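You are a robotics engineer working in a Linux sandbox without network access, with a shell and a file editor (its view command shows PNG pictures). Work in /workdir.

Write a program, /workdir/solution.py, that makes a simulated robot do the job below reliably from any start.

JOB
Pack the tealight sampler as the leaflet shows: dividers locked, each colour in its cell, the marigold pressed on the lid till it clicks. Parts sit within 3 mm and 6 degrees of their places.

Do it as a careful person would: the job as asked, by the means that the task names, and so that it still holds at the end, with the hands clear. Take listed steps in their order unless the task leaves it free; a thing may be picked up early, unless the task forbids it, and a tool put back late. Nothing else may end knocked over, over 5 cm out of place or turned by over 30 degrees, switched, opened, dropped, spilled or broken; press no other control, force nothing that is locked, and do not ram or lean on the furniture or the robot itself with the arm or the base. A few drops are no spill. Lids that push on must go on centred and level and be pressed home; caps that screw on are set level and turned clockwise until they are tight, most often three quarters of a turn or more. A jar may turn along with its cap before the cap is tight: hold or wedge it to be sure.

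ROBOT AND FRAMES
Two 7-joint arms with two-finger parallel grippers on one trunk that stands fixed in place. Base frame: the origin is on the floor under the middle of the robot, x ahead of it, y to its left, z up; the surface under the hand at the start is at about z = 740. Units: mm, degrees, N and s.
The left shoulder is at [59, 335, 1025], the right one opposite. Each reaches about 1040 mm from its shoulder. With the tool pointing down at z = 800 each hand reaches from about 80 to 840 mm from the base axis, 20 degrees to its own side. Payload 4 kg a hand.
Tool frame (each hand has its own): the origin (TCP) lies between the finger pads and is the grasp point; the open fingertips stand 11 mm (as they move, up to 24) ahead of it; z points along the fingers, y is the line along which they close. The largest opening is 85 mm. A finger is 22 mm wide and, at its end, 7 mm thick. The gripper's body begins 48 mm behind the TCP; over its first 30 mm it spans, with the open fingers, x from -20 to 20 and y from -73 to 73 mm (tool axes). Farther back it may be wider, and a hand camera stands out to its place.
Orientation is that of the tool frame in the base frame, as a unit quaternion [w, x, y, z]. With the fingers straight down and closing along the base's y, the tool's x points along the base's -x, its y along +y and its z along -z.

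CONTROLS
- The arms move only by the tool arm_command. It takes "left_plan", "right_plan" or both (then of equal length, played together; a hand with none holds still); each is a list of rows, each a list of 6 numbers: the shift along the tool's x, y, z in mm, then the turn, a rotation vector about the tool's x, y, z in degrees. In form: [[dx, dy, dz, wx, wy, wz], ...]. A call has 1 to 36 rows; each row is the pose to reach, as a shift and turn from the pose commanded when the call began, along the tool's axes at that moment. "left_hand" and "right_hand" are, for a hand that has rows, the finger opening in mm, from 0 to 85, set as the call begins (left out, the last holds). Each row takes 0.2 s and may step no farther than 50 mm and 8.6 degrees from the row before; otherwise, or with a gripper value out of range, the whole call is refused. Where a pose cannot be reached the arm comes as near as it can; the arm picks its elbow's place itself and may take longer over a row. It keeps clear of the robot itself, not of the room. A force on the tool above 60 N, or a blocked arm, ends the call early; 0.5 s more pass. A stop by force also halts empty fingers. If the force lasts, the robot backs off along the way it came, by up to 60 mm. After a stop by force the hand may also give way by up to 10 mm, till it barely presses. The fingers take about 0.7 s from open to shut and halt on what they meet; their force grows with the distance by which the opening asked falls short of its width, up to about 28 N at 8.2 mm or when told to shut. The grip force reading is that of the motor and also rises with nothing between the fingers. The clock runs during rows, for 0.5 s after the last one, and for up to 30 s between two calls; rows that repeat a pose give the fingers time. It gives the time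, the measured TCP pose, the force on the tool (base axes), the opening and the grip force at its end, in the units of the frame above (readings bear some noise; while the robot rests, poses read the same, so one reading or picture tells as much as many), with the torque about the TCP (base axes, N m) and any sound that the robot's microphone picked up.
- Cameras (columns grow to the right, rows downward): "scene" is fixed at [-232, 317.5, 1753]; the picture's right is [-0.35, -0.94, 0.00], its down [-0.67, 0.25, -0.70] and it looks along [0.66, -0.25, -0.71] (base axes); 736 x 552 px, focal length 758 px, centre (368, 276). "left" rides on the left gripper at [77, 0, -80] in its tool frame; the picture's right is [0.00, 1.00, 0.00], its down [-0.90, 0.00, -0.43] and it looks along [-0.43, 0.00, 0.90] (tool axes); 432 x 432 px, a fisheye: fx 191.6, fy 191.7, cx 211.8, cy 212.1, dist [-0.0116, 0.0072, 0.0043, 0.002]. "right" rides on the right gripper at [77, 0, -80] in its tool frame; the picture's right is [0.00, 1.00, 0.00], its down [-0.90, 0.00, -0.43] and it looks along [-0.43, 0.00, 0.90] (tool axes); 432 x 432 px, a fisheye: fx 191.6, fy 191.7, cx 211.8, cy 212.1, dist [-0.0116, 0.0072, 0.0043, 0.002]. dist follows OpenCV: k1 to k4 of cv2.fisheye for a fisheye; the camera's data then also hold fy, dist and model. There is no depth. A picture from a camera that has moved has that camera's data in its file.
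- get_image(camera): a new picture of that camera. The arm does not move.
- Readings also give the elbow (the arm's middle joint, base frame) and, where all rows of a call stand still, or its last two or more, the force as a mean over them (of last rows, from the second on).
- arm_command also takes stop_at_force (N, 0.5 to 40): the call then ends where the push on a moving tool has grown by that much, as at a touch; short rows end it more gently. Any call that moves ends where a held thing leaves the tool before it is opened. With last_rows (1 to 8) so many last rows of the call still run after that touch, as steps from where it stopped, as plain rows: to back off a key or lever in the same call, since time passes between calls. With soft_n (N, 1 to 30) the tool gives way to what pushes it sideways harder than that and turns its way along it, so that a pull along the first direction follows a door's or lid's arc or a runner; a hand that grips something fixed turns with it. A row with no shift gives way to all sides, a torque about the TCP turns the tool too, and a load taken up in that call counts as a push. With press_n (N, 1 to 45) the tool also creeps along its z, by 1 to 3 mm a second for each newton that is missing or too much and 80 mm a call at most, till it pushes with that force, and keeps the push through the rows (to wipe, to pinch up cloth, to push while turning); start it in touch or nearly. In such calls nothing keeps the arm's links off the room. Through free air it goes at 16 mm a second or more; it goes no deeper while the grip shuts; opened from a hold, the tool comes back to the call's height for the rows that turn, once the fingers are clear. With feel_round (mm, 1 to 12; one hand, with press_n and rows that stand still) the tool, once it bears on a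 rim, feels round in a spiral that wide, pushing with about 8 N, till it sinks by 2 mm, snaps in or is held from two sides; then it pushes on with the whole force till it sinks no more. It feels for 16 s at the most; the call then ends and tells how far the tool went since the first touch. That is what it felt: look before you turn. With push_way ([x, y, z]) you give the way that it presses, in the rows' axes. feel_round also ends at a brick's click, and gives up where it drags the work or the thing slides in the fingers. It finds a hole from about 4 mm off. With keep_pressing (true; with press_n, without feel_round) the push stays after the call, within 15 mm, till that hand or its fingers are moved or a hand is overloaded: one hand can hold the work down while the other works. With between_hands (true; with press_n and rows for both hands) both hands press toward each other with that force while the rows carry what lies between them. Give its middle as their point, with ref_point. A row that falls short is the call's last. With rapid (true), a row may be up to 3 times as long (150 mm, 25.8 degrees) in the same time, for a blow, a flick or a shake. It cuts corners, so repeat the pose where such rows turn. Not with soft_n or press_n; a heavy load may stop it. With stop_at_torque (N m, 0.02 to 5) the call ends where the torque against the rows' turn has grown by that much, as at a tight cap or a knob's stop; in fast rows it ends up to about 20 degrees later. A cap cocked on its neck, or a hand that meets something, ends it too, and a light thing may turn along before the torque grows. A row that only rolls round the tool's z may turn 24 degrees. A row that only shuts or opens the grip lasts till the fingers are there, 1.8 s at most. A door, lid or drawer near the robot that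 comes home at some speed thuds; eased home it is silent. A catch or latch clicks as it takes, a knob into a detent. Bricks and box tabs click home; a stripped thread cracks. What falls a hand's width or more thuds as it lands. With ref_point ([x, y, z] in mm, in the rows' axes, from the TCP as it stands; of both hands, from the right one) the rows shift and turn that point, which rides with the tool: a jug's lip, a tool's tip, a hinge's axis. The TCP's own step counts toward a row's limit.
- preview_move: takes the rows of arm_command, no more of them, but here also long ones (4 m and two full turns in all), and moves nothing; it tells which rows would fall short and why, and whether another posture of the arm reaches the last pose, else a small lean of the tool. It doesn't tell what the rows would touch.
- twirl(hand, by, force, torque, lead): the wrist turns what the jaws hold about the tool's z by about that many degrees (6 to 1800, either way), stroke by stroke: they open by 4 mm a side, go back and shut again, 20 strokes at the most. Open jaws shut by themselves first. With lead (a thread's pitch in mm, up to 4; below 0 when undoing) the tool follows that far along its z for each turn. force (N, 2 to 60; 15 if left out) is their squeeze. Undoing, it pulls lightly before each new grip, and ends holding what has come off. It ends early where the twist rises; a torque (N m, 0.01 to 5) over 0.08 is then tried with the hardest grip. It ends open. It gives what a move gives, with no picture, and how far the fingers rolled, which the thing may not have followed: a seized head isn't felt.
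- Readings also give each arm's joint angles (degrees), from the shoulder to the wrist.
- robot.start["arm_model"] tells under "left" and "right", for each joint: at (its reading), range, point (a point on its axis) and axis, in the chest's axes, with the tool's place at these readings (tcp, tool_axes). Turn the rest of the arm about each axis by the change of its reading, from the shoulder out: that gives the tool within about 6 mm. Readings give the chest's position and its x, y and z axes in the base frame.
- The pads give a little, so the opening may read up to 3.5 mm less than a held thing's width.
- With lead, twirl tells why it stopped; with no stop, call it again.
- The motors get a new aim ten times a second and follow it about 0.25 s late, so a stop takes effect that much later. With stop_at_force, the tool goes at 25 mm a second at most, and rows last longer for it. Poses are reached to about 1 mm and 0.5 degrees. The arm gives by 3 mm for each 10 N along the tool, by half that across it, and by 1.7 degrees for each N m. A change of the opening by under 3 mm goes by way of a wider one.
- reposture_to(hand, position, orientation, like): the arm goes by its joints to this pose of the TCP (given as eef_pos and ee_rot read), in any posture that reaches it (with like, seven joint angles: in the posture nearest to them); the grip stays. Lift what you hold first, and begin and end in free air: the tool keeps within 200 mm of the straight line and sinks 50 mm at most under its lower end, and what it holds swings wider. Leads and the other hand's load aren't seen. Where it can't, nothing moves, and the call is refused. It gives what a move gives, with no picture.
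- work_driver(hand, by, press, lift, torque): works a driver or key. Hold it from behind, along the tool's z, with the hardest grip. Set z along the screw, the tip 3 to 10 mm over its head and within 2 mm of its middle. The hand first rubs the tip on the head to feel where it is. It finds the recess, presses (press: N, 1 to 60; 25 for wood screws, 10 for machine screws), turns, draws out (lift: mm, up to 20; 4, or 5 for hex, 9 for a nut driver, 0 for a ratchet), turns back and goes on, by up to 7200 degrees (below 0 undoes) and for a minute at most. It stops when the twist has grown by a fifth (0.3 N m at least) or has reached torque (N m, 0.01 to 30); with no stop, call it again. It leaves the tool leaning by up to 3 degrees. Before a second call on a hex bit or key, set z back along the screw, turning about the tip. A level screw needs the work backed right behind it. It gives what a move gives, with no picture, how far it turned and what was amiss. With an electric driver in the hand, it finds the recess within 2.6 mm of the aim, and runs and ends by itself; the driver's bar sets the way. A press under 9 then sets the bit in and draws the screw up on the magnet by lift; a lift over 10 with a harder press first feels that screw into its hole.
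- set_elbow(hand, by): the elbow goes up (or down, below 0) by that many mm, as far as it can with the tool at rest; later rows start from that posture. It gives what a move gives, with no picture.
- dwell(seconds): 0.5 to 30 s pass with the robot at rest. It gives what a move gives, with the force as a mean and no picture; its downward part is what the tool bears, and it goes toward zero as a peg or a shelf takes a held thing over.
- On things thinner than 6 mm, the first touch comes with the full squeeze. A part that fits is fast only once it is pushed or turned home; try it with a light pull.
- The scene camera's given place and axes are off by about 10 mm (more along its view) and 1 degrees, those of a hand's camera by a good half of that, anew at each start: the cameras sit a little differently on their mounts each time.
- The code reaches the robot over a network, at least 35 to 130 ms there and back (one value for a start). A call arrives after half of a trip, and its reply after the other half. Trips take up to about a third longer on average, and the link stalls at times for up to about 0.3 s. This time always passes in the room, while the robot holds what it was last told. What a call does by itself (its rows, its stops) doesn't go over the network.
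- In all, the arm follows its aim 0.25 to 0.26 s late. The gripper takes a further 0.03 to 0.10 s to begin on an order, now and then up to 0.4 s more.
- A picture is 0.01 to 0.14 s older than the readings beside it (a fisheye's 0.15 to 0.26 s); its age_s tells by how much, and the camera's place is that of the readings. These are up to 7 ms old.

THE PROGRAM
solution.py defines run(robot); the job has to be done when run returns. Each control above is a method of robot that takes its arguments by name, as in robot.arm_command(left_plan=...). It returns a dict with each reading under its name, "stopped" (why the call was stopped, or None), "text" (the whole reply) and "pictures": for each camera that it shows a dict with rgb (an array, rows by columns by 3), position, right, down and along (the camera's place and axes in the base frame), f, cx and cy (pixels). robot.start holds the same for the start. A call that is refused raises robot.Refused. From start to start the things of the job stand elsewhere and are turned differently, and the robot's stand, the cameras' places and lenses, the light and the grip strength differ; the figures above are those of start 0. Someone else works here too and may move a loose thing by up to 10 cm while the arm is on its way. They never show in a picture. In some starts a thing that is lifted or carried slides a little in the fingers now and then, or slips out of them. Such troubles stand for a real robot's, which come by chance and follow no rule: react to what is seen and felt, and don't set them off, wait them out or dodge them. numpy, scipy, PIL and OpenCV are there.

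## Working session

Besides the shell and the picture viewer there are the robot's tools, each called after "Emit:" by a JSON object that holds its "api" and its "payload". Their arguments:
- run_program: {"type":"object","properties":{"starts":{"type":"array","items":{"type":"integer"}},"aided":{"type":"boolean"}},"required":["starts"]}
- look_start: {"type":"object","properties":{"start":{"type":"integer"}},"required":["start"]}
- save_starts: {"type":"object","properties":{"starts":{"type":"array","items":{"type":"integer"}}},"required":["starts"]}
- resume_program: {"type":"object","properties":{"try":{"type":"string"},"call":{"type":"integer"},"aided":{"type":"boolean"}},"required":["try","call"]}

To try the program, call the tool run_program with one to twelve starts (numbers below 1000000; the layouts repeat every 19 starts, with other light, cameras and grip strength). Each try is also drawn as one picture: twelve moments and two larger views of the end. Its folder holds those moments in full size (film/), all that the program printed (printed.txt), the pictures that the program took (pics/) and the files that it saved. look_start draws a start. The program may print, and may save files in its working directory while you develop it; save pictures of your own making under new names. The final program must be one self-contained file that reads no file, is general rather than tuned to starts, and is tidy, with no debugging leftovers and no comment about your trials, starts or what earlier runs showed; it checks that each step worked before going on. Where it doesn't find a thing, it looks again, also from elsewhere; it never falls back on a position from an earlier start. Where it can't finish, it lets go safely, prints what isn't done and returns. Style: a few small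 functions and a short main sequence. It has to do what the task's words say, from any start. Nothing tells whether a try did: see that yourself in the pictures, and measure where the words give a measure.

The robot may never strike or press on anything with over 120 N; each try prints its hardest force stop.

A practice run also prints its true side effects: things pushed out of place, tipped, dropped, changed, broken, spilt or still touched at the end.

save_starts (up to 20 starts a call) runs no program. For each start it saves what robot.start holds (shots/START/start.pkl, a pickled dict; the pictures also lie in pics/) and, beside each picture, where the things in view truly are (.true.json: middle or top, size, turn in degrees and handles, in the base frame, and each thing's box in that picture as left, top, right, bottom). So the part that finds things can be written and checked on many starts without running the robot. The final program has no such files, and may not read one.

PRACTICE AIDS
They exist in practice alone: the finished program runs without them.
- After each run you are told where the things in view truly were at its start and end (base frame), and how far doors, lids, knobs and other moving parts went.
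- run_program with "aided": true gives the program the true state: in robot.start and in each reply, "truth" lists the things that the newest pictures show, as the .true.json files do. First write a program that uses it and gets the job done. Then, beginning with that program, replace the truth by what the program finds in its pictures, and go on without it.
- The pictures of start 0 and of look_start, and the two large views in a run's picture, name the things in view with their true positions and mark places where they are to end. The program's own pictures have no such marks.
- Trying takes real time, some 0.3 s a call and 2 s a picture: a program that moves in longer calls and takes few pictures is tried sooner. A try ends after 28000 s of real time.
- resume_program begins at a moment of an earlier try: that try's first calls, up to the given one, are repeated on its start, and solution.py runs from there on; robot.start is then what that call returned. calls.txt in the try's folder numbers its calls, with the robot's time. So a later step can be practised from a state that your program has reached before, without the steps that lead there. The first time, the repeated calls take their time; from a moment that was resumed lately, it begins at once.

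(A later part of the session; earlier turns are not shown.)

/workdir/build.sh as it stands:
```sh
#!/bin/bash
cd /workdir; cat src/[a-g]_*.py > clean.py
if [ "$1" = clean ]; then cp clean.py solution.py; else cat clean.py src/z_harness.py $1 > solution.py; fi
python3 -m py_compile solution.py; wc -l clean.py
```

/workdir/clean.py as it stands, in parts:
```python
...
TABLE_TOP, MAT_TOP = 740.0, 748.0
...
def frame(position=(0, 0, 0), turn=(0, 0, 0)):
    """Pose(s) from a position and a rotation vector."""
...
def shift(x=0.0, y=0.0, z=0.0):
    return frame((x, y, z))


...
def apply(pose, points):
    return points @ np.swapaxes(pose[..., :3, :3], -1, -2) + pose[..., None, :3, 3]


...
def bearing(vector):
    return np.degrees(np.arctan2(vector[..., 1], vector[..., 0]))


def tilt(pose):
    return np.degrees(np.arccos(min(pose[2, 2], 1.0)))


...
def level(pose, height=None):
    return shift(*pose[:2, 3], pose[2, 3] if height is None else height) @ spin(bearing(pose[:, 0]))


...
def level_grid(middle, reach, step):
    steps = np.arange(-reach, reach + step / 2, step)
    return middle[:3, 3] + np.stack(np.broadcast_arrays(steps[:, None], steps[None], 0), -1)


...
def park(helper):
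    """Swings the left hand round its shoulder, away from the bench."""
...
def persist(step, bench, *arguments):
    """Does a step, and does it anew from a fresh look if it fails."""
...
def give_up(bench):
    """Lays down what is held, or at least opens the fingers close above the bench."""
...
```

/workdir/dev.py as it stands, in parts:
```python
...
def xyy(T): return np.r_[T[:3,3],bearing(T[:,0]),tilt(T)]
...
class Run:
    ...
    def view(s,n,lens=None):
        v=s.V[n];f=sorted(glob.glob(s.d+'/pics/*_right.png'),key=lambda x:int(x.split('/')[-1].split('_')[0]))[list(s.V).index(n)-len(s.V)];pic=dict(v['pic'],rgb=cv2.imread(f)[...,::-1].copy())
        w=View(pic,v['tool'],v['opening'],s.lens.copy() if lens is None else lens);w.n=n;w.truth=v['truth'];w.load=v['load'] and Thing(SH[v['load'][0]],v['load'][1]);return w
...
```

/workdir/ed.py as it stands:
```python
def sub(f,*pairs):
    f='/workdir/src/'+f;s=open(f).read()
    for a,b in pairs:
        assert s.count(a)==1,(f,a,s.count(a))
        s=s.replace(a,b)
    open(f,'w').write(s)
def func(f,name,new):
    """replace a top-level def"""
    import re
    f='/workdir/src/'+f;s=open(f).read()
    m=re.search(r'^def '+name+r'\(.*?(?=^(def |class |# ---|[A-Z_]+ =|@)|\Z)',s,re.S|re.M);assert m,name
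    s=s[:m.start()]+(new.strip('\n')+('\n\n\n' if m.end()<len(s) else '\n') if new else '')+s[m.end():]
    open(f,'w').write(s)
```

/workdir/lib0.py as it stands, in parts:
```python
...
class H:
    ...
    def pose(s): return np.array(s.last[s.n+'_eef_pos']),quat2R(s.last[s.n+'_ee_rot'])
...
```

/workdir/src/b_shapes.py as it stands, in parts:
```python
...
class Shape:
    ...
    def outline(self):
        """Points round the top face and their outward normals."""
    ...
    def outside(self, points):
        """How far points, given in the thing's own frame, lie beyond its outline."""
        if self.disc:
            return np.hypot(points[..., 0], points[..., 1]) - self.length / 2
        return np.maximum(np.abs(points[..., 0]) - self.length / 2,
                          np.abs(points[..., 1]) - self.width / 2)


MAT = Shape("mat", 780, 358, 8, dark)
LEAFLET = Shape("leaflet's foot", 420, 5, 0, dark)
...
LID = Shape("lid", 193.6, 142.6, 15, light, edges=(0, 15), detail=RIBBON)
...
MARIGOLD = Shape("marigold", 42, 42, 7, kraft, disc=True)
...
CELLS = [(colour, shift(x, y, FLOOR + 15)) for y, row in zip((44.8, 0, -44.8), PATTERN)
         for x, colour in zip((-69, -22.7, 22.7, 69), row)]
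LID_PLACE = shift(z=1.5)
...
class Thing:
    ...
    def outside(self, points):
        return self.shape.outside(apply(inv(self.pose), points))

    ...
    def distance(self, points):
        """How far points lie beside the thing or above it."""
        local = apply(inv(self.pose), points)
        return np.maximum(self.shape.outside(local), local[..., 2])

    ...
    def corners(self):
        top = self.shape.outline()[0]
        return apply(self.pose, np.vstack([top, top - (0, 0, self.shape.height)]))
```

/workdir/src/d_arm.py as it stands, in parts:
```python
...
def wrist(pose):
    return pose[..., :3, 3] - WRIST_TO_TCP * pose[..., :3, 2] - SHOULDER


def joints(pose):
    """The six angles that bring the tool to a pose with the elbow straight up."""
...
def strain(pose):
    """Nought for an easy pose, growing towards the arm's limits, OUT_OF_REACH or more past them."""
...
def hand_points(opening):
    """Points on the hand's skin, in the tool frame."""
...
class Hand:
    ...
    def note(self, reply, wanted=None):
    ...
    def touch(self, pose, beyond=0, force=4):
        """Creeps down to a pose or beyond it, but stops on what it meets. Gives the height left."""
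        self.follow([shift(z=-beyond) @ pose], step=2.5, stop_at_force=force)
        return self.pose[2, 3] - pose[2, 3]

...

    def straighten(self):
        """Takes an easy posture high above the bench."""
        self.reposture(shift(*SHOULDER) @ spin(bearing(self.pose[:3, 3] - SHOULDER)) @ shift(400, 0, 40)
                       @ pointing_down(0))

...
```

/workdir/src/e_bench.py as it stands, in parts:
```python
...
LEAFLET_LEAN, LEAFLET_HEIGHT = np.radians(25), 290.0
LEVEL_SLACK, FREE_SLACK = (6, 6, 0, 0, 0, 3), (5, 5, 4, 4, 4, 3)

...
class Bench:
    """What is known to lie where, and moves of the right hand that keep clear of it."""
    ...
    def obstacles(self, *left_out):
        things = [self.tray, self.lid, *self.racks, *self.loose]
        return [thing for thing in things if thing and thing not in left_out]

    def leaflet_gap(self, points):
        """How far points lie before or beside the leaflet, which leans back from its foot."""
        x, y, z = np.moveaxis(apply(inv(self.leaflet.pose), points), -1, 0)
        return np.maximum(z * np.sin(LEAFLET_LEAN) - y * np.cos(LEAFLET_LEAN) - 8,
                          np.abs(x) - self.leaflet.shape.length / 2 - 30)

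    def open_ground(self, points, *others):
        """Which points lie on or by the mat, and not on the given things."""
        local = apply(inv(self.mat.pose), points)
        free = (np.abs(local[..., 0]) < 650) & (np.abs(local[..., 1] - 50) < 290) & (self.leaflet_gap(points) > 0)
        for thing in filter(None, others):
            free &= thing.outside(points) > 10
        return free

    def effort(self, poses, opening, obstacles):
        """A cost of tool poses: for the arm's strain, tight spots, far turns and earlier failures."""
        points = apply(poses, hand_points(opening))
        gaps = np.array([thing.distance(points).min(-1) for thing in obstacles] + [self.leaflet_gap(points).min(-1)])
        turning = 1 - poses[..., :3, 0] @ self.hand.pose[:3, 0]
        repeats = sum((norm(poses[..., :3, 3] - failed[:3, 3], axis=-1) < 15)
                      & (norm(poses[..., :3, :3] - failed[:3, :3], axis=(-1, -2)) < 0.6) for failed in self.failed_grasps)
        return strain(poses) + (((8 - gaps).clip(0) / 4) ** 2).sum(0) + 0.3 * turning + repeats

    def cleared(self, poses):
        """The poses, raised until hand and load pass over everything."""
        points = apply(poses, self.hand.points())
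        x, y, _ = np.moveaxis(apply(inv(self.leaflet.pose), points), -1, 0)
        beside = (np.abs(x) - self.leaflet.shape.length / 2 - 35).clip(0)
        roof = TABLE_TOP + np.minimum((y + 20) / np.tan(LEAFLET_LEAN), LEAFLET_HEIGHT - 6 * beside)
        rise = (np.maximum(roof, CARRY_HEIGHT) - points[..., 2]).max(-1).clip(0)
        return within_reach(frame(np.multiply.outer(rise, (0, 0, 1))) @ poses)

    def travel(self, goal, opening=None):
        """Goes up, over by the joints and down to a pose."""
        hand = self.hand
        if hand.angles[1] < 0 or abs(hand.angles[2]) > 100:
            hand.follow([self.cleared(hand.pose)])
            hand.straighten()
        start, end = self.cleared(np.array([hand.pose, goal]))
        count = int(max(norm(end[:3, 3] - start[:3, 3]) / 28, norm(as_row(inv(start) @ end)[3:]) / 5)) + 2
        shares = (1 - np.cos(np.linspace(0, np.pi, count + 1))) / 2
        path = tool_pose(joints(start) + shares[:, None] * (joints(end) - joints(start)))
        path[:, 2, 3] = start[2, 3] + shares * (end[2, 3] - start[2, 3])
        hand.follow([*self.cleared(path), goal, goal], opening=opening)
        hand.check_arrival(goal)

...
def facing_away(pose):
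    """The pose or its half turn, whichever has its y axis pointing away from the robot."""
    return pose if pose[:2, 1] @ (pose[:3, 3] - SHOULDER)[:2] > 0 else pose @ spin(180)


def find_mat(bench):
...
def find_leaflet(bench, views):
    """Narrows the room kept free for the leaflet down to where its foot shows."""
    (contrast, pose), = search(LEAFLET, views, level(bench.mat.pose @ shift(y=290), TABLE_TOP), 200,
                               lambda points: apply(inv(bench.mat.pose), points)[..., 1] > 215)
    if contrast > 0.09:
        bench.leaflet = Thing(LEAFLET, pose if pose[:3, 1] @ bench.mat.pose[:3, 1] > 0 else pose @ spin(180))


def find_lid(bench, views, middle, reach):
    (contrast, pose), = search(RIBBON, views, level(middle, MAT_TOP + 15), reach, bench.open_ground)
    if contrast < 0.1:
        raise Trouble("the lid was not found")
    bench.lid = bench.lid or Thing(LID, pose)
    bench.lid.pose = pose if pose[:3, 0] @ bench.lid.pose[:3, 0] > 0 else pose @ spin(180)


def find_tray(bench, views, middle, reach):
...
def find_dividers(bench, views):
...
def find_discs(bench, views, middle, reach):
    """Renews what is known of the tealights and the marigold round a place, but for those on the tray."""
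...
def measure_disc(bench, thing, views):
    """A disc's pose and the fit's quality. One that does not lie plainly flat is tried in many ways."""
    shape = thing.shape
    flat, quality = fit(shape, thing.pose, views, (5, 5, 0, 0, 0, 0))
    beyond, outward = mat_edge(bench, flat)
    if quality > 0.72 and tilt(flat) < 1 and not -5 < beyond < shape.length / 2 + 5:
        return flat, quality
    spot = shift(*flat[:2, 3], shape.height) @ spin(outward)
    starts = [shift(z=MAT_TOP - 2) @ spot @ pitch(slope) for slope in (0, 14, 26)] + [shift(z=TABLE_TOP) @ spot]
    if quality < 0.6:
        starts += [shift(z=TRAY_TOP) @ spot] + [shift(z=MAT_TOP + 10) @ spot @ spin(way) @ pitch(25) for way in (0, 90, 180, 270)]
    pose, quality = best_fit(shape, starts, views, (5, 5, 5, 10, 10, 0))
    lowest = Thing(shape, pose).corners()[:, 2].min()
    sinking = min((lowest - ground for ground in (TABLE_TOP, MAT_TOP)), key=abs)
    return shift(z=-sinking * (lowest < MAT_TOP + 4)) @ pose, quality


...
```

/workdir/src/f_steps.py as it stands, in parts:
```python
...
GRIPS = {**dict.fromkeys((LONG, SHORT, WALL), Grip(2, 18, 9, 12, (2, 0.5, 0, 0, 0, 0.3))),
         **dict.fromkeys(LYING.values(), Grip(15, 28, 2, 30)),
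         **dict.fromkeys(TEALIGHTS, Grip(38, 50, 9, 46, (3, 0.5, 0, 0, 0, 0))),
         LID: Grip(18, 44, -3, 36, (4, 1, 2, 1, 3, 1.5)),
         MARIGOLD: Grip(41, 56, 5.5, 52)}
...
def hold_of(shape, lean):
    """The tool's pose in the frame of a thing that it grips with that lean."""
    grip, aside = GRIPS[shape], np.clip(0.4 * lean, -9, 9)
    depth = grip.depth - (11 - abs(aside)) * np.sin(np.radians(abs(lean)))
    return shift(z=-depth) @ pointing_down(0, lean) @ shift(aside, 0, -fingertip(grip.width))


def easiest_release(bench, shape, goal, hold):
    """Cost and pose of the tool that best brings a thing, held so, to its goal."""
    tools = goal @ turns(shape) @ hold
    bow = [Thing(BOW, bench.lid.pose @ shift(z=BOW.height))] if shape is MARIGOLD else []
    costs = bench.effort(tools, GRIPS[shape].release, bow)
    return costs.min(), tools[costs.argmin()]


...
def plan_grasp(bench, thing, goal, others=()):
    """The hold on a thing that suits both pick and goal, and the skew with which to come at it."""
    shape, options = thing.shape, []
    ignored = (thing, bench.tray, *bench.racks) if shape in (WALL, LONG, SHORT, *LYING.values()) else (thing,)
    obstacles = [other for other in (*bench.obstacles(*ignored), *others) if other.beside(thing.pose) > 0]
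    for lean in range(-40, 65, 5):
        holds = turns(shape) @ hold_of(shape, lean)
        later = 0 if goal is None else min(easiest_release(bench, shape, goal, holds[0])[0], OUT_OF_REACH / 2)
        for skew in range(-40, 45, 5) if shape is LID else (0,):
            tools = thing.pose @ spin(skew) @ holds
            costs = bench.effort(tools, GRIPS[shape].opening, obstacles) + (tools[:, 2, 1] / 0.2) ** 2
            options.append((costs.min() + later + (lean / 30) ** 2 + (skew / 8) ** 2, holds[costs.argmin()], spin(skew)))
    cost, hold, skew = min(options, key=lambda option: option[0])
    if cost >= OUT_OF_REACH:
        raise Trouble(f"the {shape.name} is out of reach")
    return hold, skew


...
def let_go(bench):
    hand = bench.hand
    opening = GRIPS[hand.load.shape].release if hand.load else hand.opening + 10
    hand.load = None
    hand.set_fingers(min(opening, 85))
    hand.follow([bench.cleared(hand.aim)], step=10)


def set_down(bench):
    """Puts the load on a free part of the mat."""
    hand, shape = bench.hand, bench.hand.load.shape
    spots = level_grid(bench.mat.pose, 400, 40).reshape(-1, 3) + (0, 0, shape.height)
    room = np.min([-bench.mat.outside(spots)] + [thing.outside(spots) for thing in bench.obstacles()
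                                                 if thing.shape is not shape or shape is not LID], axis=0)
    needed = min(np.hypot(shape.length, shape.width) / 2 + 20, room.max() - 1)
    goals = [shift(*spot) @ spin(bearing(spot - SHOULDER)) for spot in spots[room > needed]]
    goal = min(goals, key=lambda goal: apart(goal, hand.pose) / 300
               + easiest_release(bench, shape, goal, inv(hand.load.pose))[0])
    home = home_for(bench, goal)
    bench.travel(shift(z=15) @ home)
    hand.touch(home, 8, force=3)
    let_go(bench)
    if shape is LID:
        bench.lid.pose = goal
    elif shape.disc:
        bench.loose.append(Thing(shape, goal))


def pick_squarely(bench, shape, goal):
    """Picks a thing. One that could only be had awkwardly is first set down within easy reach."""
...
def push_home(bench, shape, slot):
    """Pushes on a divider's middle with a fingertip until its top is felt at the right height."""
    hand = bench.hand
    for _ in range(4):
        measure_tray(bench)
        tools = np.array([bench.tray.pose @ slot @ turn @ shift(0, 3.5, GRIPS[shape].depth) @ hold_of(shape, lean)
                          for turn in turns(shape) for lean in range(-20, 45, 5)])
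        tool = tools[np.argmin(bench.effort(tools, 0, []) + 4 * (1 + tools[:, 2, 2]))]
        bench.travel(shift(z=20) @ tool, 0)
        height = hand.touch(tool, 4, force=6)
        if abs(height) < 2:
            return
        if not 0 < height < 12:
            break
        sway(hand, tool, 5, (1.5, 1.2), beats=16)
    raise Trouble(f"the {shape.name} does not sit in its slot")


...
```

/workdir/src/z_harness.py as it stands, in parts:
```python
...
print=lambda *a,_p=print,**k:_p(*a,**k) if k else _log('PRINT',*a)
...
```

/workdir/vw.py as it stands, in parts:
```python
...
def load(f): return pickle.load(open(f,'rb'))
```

```bash
cd /workdir && cat > e1.py <<'E'
from ed import *
sub('d_arm.py',
('''    def straighten(self):
''','''    def raise_elbow(self):
        self.note(self.robot.set_elbow(hand=self.side, by=200), self.aim)

    def straighten(self):
'''))
sub('e_bench.py',
('''LEVEL_SLACK, FREE_SLACK''','''BENCH_END = 615.0  # along the mat from its middle; a wall stands just beyond
LEVEL_SLACK, FREE_SLACK'''),
('''    def open_ground(self''','''    def end_gap(self, points):
        return BENCH_END - apply(inv(self.mat.pose), points)[..., 0]

    def open_ground(self'''),
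('''        gaps = np.array([thing.distance(points).min(-1) for thing in obstacles] + [self.leaflet_gap(points).min(-1)])
''','''        gaps = np.min([thing.distance(points) for thing in obstacles]
                      + [self.leaflet_gap(points), self.end_gap(points)], axis=-1)
'''),
('''        """The poses, raised until hand and load pass over everything."""
        points = apply(poses, self.hand.points())
''','''        """The poses, kept over the bench and raised until hand and load pass over everything."""
        overhang = self.end_gap(apply(poses, self.hand.points())).min(-1).clip(None, 0)
        poses = frame(np.multiply.outer(overhang, self.mat.pose[:3, 0])) @ poses
        points = apply(poses, self.hand.points())
'''),
('''            hand.straighten()
        start, end''','''            hand.straighten()
        elif abs(hand.angles[2]) > 20:
            hand.raise_elbow()
        start, end'''),
('''    lowest = Thing(shape, pose).corners()''','''    pose = level(pose) if tilt(pose) < 7 else pose
    lowest = Thing(shape, pose).corners()'''),
)
sub('f_steps.py',
('(*bench.obstacles(*ignored), *others)','(*bench.obstacles(*ignored), bench.mat, *others)'),
('shift(0, 3.5, GRIPS[shape].depth)','shift(z=GRIPS[shape].depth)'),
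('''hand.touch(tool, 4, force=6)
        if abs(height) < 2:''','''hand.touch(tool, 6, force=4)
        if -3.5 < height < 2:'''),
)
func('f_steps.py','set_down','''
def set_down(bench):
    """Puts the load on a free part of the mat."""
    hand, shape = bench.hand, bench.hand.load.shape
    spots = level_grid(bench.mat.pose @ shift(z=shape.height), 400, 40).reshape(-1, 3)
    goals = frame(spots[bench.mat.outside(spots) < 0, None], np.outer(np.arange(0, 360, 20), (0, 0, 1))).reshape(-1, 4, 4)
    others = bench.obstacles(bench.lid if shape is LID else None)
    room = np.min([-bench.mat.outside(apply(goals, shape.outline()[0])).max(-1)]
                  + [thing.outside(goals[:, :3, 3]) for thing in others]
                  + [shape.outside(apply(inv(goals), thing.corners())).min(-1) for thing in others], axis=0)
    homes = goals @ inv(hand.load.pose)
    best = np.argmin(bench.effort(homes, GRIPS[shape].release, others) + ((30 - room).clip(0) / 10) ** 4
                     + norm(homes[:, :3, 3] - hand.pose[:3, 3], axis=1) / 500 + strain(goals @ hold_of(shape, 10)).clip(0, 3))
    bench.travel(shift(z=15) @ homes[best])
    hand.touch(homes[best], 8, force=3)
    let_go(bench)
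    if shape is LID:
        bench.lid.pose = goals[best]
    else:
        bench.loose.append(Thing(shape, goals[best]))
''')
E
python3 e1.py; cat >> dev.py <<'E'
class FakeRobot:
    def __init__(s,n): s.start=pickle.load(open(f'/workdir/shots/{n}/start.pkl','rb'))
def state(R,n):
    b=Bench(FakeRobot(n));b.hand.lens[:]=R.lens
    b.mat=Thing(MAT,facing_away([f for f in R.fits if f['who']=='survey'][-1]['out']));f=[f for f in R.fits if f['who']=='survey'][-1]
    views=[R.view(k) for k in f['views']]
    b.leaflet=Thing(replace(LEAFLET,length=900),level(b.mat.pose@shift(y=200),TABLE_TOP))
    find_leaflet(b,views);find_lid(b,views,b.mat.pose,600);find_tray(b,views,b.mat.pose,400);find_dividers(b,views);find_discs(b,views,b.mat.pose,680)
    return b
E
cat > t12.py <<'E'
from dev import *
import __main__ as M
def show(tag,T,b): print('   ',tag,T[:3,3].round(),'lean %.0f'%np.degrees(np.arccos(-T[2,2])),'q',joints(T).round(),'span %.0f strain %.1f'%(norm(wrist(T)),strain(T)),'end %.0f'%b.end_gap(apply(T,hand_points(50))).min())
for n in (0,7,8,9,11,16,17,10,4):
    b=state(Run(f'024_start{n}'+('' if n>1 else '')),n)
    b.loose=[t for t in b.loose if t.shape is MARIGOLD]
    print(n,'tray',xyy(b.tray.pose).round(),'lid',xyy(b.lid.pose).round(),[xyy(t.pose).round() for t in b.loose])
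    b.travel=lambda T,o=None:show('down',T,b);b.hand.touch=lambda *a,**k:0;M.let_go=lambda b:None
    for th,goal in ((b.lid,b.tray.pose@LID_PLACE),(b.loose[0],b.tray.pose@shift(62,38.5,8))):
      for k in range(2):
        try: hold,skew=plan_grasp(b,th,goal)
        except Trouble as e: print('   ',e);break
        T=th.pose@skew@hold;show(th.shape.name+' skew %.0f'%bearing(skew[:,0]),T,b);b.hand.pose=T;b.hand.load=Thing(th.shape,inv(hold))
        c,T=easiest_release(b,th.shape,goal,hold)
        if -hold[2,2]<np.cos(np.radians(32)) or c>20:
            if th in b.loose:b.loose.remove(th)
            t=time.time();set_down(b);th=b.lid if th is b.lid else b.loose[-1];print('      set at',xyy(th.pose).round(),'%.1fs'%(time.time()-t))
        else: show('release',T,b);break
      b.lid.pose=b.tray.pose@LID_PLACE
E
python3 t12.py
```

```text
0 tray [710. -68. 769. 135.   0.] lid [1007. -261.  763.   51.    0.] [array([ 640., -311.,  755.,    0.,    0.])]
    lid skew -20 [ 994. -269.  789.] lean 55 q [ -6.  85.  22.  54.  37. -71.] span 723 strain 0.8 end 221Traceback (most recent call last):
  File "/workdir/t12.py", line 17, in <module>
    t=time.time();set_down(b);th=b.lid if th is b.lid else b.loose[-1];print('      set at',xyy(th.pose).round(),'%.1fs'%(time.time()-t))
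                  ~~~~~~~~^^^
  File "/workdir/src/f_steps.py", line 142, in set_down
    goals = frame(spots[bench.mat.outside(spots) < 0, None], np.outer(np.arange(0, 360, 20), (0, 0, 1))).reshape(-1, 4, 4)
            ~~~~~^^^^^^^^^^^^^^^^^^^^^^^^^^^^^^^^^^^^^^^^^^^^^^^^^^^^^^^^^^^^^^^^^^^^^^^^^^^^^^^^^^^^^^^
  File "/workdir/src/a_base.py", line 28, in frame
    pose[..., :3, :3] = Rotation.from_rotvec(turn.copy(), degrees=True).as_matrix()
                        ~~~~~~~~~~~~~~~~~~~~^^^^^^^^^^^^^^^^^^^^^^^^^^^
  File "scipy/spatial/transform/_rotation.pyx", line 1280, in scipy.spatial.transform._rotation.Rotation.from_rotvec
ValueError: Expected `rot_vec` to have shape (3,) or (N, 3), got (175, 18, 3)
```

```bash
cd /workdir && python3 - <<'E'
from ed import *
sub('f_steps.py',('''    goals = frame(spots[bench.mat.outside(spots) < 0, None], np.outer(np.arange(0, 360, 20), (0, 0, 1))).reshape(-1, 4, 4)
''','''    goals = np.concatenate([frame(spots[bench.mat.outside(spots) < 0], (0, 0, yaw)) for yaw in range(0, 360, 20)])
'''))
E
python3 t12.py
```

```text
0 tray [710. -68. 769. 135.   0.] lid [1007. -261.  763.   51.    0.] [array([ 640., -311.,  755.,    0.,    0.])]
    lid skew -20 [ 994. -269.  789.] lean 55 q [ -6.  85.  22.  54.  37. -71.] span 723 strain 0.8 end 221
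    down [540. 103. 804.] lean 55 q [ 64.  72.  52. -53.  81. 126.] span 662 strain 0.5 end 830Traceback (most recent call last):
  File "/workdir/t12.py", line 17, in <module>
    t=time.time();set_down(b);th=b.lid if th is b.lid else b.loose[-1];print('      set at',xyy(th.pose).round(),'%.1fs'%(time.time()-t))
                  ~~~~~~~~^^^
  File "/workdir/src/f_steps.py", line 152, in set_down
    let_go(bench)
    ~~~~~~^^^^^^^
  File "/workdir/src/f_steps.py", line 134, in let_go
    hand.set_fingers(min(opening, 85))
    ~~~~~~~~~~~~~~~~^^^^^^^^^^^^^^^^^^
  File "/workdir/src/d_arm.py", line 126, in set_fingers
    self.follow([self.aim] * 2, opening=opening)
    ~~~~~~~~~~~^^^^^^^^^^^^^^^^^^^^^^^^^^^^^^^^^
  File "/workdir/src/d_arm.py", line 104, in follow
    self.note(self.robot.arm_command(**options), part[-1])
              ^^^^^^^^^^^^^^^^^^^^^^
AttributeError: 'FakeRobot' object has no attribute 'arm_command'
```

```bash
cd /workdir && sed -i 's/M.let_go=lambda b:None/dev.let_go=lambda b:None/; s/import __main__ as M/import dev/' t12.py && python3 t12.py
```

```text
0 tray [710. -68. 769. 135.   0.] lid [1007. -261.  763.   51.    0.] [array([ 640., -311.,  755.,    0.,    0.])]
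    lid skew -20 [ 994. -269.  789.] lean 55 q [ -6.  85.  22.  54.  37. -71.] span 723 strain 0.8 end 221
    down [540. 103. 804.] lean 55 q [ 64.  72.  52. -53.  81. 126.] span 662 strain 0.5 end 830
      set at [551.  93. 763. -40.   0.] 0.2s
    lid skew 0 [551.  94. 791.] lean 5 q [43. 59. 57. -6. 63. 86.] span 649 strain 0.0 end 747
    release [710. -67. 798.] lean 5 q [24. 67. 38. -5. 73. 70.] span 696 strain 0.0 end 522
    marigold skew 0 [ 640. -311.  772.] lean 0 q [ 2. 53. 76. -0. 51. 42.] span 583 strain 0.0 end 392
    release [639. -51. 793.] lean 0 q [26. 59. 57. -0. 64. 61.] span 648 strain 0.0 end 576
7 tray [693.  37. 769.  51.   0.] lid [ 914. -155.  763.  135.    0.] [array([1045., -380.,  747.,    0.,    0.])]
    lid skew 10 [ 903. -148.  790.] lean 50 q [ 26.  84.  21. -52.  59.  83.] span 724 strain 0.8 end 344
    down [502. 132. 805.] lean 50 q [ 67.  71.  50. -48.  82. 124.] span 668 strain 0.5 end 828
      set at [511. 124. 763. 140.   0.] 0.3s
    lid skew 0 [511. 124. 792.] lean 10 q [ 50.  59.  59. -11.  63.  95.] span 642 strain 0.1 end 753
    release [693.  37. 799.] lean 10 q [ 29.  65.  43.   4.  63. -24.] span 686 strain 0.0 end 593
    marigold skew 0 [1032. -377.  763.] lean 55 q [ -0.  89.  18. -24.  20.  28.] span 727 strain 1.3 end 81
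    down [ 743. -106.  786.] lean 55 q [ 39.  74.  49. -60.  71. 118.] span 670 strain 0.4 end 489
      set at [ 751. -116.  755.  -40.    0.] 0.3s
    marigold skew 0 [ 751. -116.  774.] lean 15 q [ 20.  63.  55. -10.  50.  36.] span 655 strain 0.0 end 424
    release [702. 110. 796.] lean 15 q [34. 69. 35.  2. 61. -8.] span 702 strain 0.1 end 640
8 tray [714.  66. 769.  12.   0.] lid [ 946. -230.  763.    3.    0.] [array([ 569., -103.,  755.,    0.,    0.])]
    lid skew 0 [ 939. -231.  792.] lean 35 q [ 7. 75. 32. -4. 39.  7.] span 708 strain 0.3 end 182
    down [536. 195. 807.] lean 35 q [ 56.  52.  82. -53.  25.  81.] span 559 strain 0.1 end 767
      set at [542. 197. 763.  20.   0.] 0.3s
    lid skew 0 [541. 197. 792.] lean 15 q [ 51.  60.  57. -10.  50.  36.] span 647 strain 0.0 end 758
    release [714.  66. 799.] lean 15 q [33. 67. 39. -6. 60. 24.] span 693 strain 0.0 end 535
    marigold skew 0 [ 569. -104.  774.] lean 25 q [  13.   46.  101.   49.   28. -100.] span 476 strain 0.2 end 475
    release [766. 116. 796.] lean 25 q [32. 72. 33. -0. 50.  0.] span 706 strain 0.2 end 541
9 tray [710. -68. 769. 135.   0.] lid [ 914. -226.  763.  135.    0.] [array([ 909., -403.,  755.,    0.,    0.])]
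    lid skew 10 [ 906. -221.  792.] lean 40 q [  18.   79.   25.  -38.   56. -111.] span 719 strain 0.9 end 341
    down [545.  99. 807.] lean 40 q [ 59.  64.  57. -42.  72. -63.] span 648 strain 0.0 end 826
      set at [551.  93. 763. 140.   0.] 0.2s
    lid skew 0 [551.  93. 792.] lean 10 q [ 45.  59.  58. -11.  63. -89.] span 646 strain 0.1 end 814
    release [710. -68. 799.] lean 10 q [  26.   65.   43.  -10.   69. -106.] span 686 strain 0.2 end 591
    marigold skew 0 [ 904. -401.  774.] lean 35 q [   1.   73.   41.  -28.   39. -131.] span 691 strain 0.7 end 214
    down [ 668. -263.  789.] lean 35 q [ 22.  52.  88. -54.  42. -65.] span 534 strain 0.0 end 484
      set at [ 671. -267.  755.  -20.    0.] 0.3s
    marigold skew 0 [ 671. -267.  773.] lean 5 q [  8.  57.  66.  -6.  58. -78.] span 620 strain 0.0 end 451
    release [639. -51. 794.] lean 5 q [ 27.  63.  49.  -2.  73. -27.] span 671 strain 0.0 end 619
11 tray [734. -51. 769. 153.   0.] lid [ 913. -226.  763.  135.    0.] [array([ 881., -441.,  755.,    0.,    0.])]
    lid skew 10 [ 906. -221.  792.] lean 40 q [  18.   79.   25.  -38.   56. -111.] span 718 strain 0.9 end 341
    down [467.  21. 807.] lean 40 q [ 60.  59.  70. -35.  77. -44.] span 607 strain 0.0 end 820
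      set at [471.  13. 763. 120.   0.] 0.2s
    lid skew 0 [471.  14. 792.] lean 15 q [ 48.  49.  82. -18.  55. -61.] span 559 strain 0.0 end 815
    release [733. -50. 799.] lean 15 q [  28.   65.   44.  -14.   63. -120.] span 684 strain 0.4 end 583
    marigold skew 0 [ 880. -441.  774.] lean 25 q [ -9.  72.  37.   5.  47. -12.] span 698 strain 0.1 end 171
    release [660. -57. 796.] lean 25 q [ 32.  50.  83. -32.  30.  64.] span 554 strain 0.0 end 595
16 tray [734. -42. 769. 138.   0.] lid [ 955. -256.  763.  132.    0.] [array([ 898., -411.,  755.,    0.,    0.])]
    lid skew 10 [ 944. -247.  789.] lean 55 q [ 19.  87.  18. -57.  55.  84.] span 727 strain 1.0 end 297
    down [540. 101. 804.] lean 55 q [ 64.  72.  53. -53.  81. 126.] span 661 strain 0.6 end 830
      set at [551.  92. 763. 140.   0.] 0.2s
    lid skew 0 [551.  92. 792.] lean 15 q [ 48.  59.  59. -17.  62.  96.] span 643 strain 0.1 end 761
    release [734. -42. 799.] lean 15 q [ 29.  70.  32. -15.  73.  75.] span 707 strain 0.2 end 537
    marigold skew 0 [ 895. -410.  774.] lean 30 q [ -2.  71.  41. -14.  40.  26.] span 691 strain 0.0 end 184
    release [659. -28. 796.] lean 30 q [ 37.  52.  82. -44.  33.  83.] span 560 strain 0.0 end 622
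17 tray [743. -72. 769. 126.   0.] lid [1000. -259.  763.  159.    0.] [array([ 931., -452.,  747.,    0.,    0.])]
    lid skew 5 [ 987. -256.  790.] lean 50 q [ 11.  81.  28. -42.  31.  56.] span 714 strain 0.4 end 251
    down [540. 100. 805.] lean 50 q [ 63.  69.  55. -50.  78. 124.] span 655 strain 0.5 end 828
      set at [550.  92. 763. 140.   0.] 0.3s
    lid skew 0 [550.  92. 792.] lean 15 q [ 48.  59.  59. -17.  62.  96.] span 642 strain 0.1 end 761
    release [743. -72. 799.] lean 15 q [ 27.  73.  26. -15.  79.  84.] span 717 strain 0.6 end 507
    marigold skew 0 [ 926. -451.  766.] lean 35 q [-7. 74. 38. -3. 33.  4.] span 697 strain 0.1 end 142
    down [ 706. -225.  789.] lean 35 q [ 21.  52.  89. -62.  31. 104.] span 529 strain 0.2 end 457
      set at [ 710. -228.  755.  -20.    0.] 0.3s
    marigold skew 0 [ 710. -228.  773.] lean 5 q [10. 59. 61. -2. 55. 21.] span 635 strain 0.0 end 413
    release [676. -45. 794.] lean 5 q [26. 61. 52. -4. 63. 42.] span 663 strain 0.0 end 564
10 tray [505.   1. 769.  90.   0.] lid [ 581. -342.  763.   48.    0.] [array([ 458., -538.,  747.,    0.,    0.])]
    lid skew 0 [ 581. -342.  790.] lean 0 q [ -1.  45.  90.  -0.  45. -49.] span 527 strain 0.0 end 209
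    release [505.   1. 797.] lean 0 q [ 37.  48.  82.  -0.  50. -53.] span 560 strain 0.0 end 571
    marigold skew 0 [ 458. -538.  764.] lean 0 q [-28.  42. 106.  -0.  32. -68.] span 452 strain 0.0 end 14
    release [466.  63. 793.] lean 0 q [44. 49. 79. -0. 51. 34.] span 570 strain 0.0 end 620
4 tray [ 600. -443.  769.   84.    0.] lid [ 583. -655.  763.   90.    0.] [array([ 424., -816.,  747.,    0.,    0.])]
    lid skew 0 [ 583. -655.  790.] lean 0 q [-32.  56.  66.  -0.  59.  58.] span 621 strain 0.0 end 261
    release [ 600. -443.  797.] lean 0 q [-12.  48.  82.  -0.  50.  84.] span 557 strain 0.0 end 471
    marigold skew 0 [ 424. -816.  764.] lean 0 q [-53.  57.  69.  -0.  54.  37.] span 609 strain 0.0 end 101
    release [ 568. -378.  793.] lean 0 q [-5. 44. 92. -0. 44. 71.] span 516 strain 0.0 end 536
```

```bash
cd /workdir && cat > x4.py <<'E'
def _run(robot):
    bench = Bench(robot)
    try:
        park(bench.helper);find_mat(bench);bench.hand.straighten()
        persist(survey, bench);persist(draw_tray_near, bench)
        global read_cells
        read_cells=measure_tray
        bench.cells=[c for c,_ in CELLS]
        persist(close_lid, bench);persist(press_marigold, bench);print("Done.")
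    except Trouble as trouble:
        print(f"Not done: {trouble}");give_up(bench)
E
./build.sh x4.py
```

```text
1264 clean.py
```

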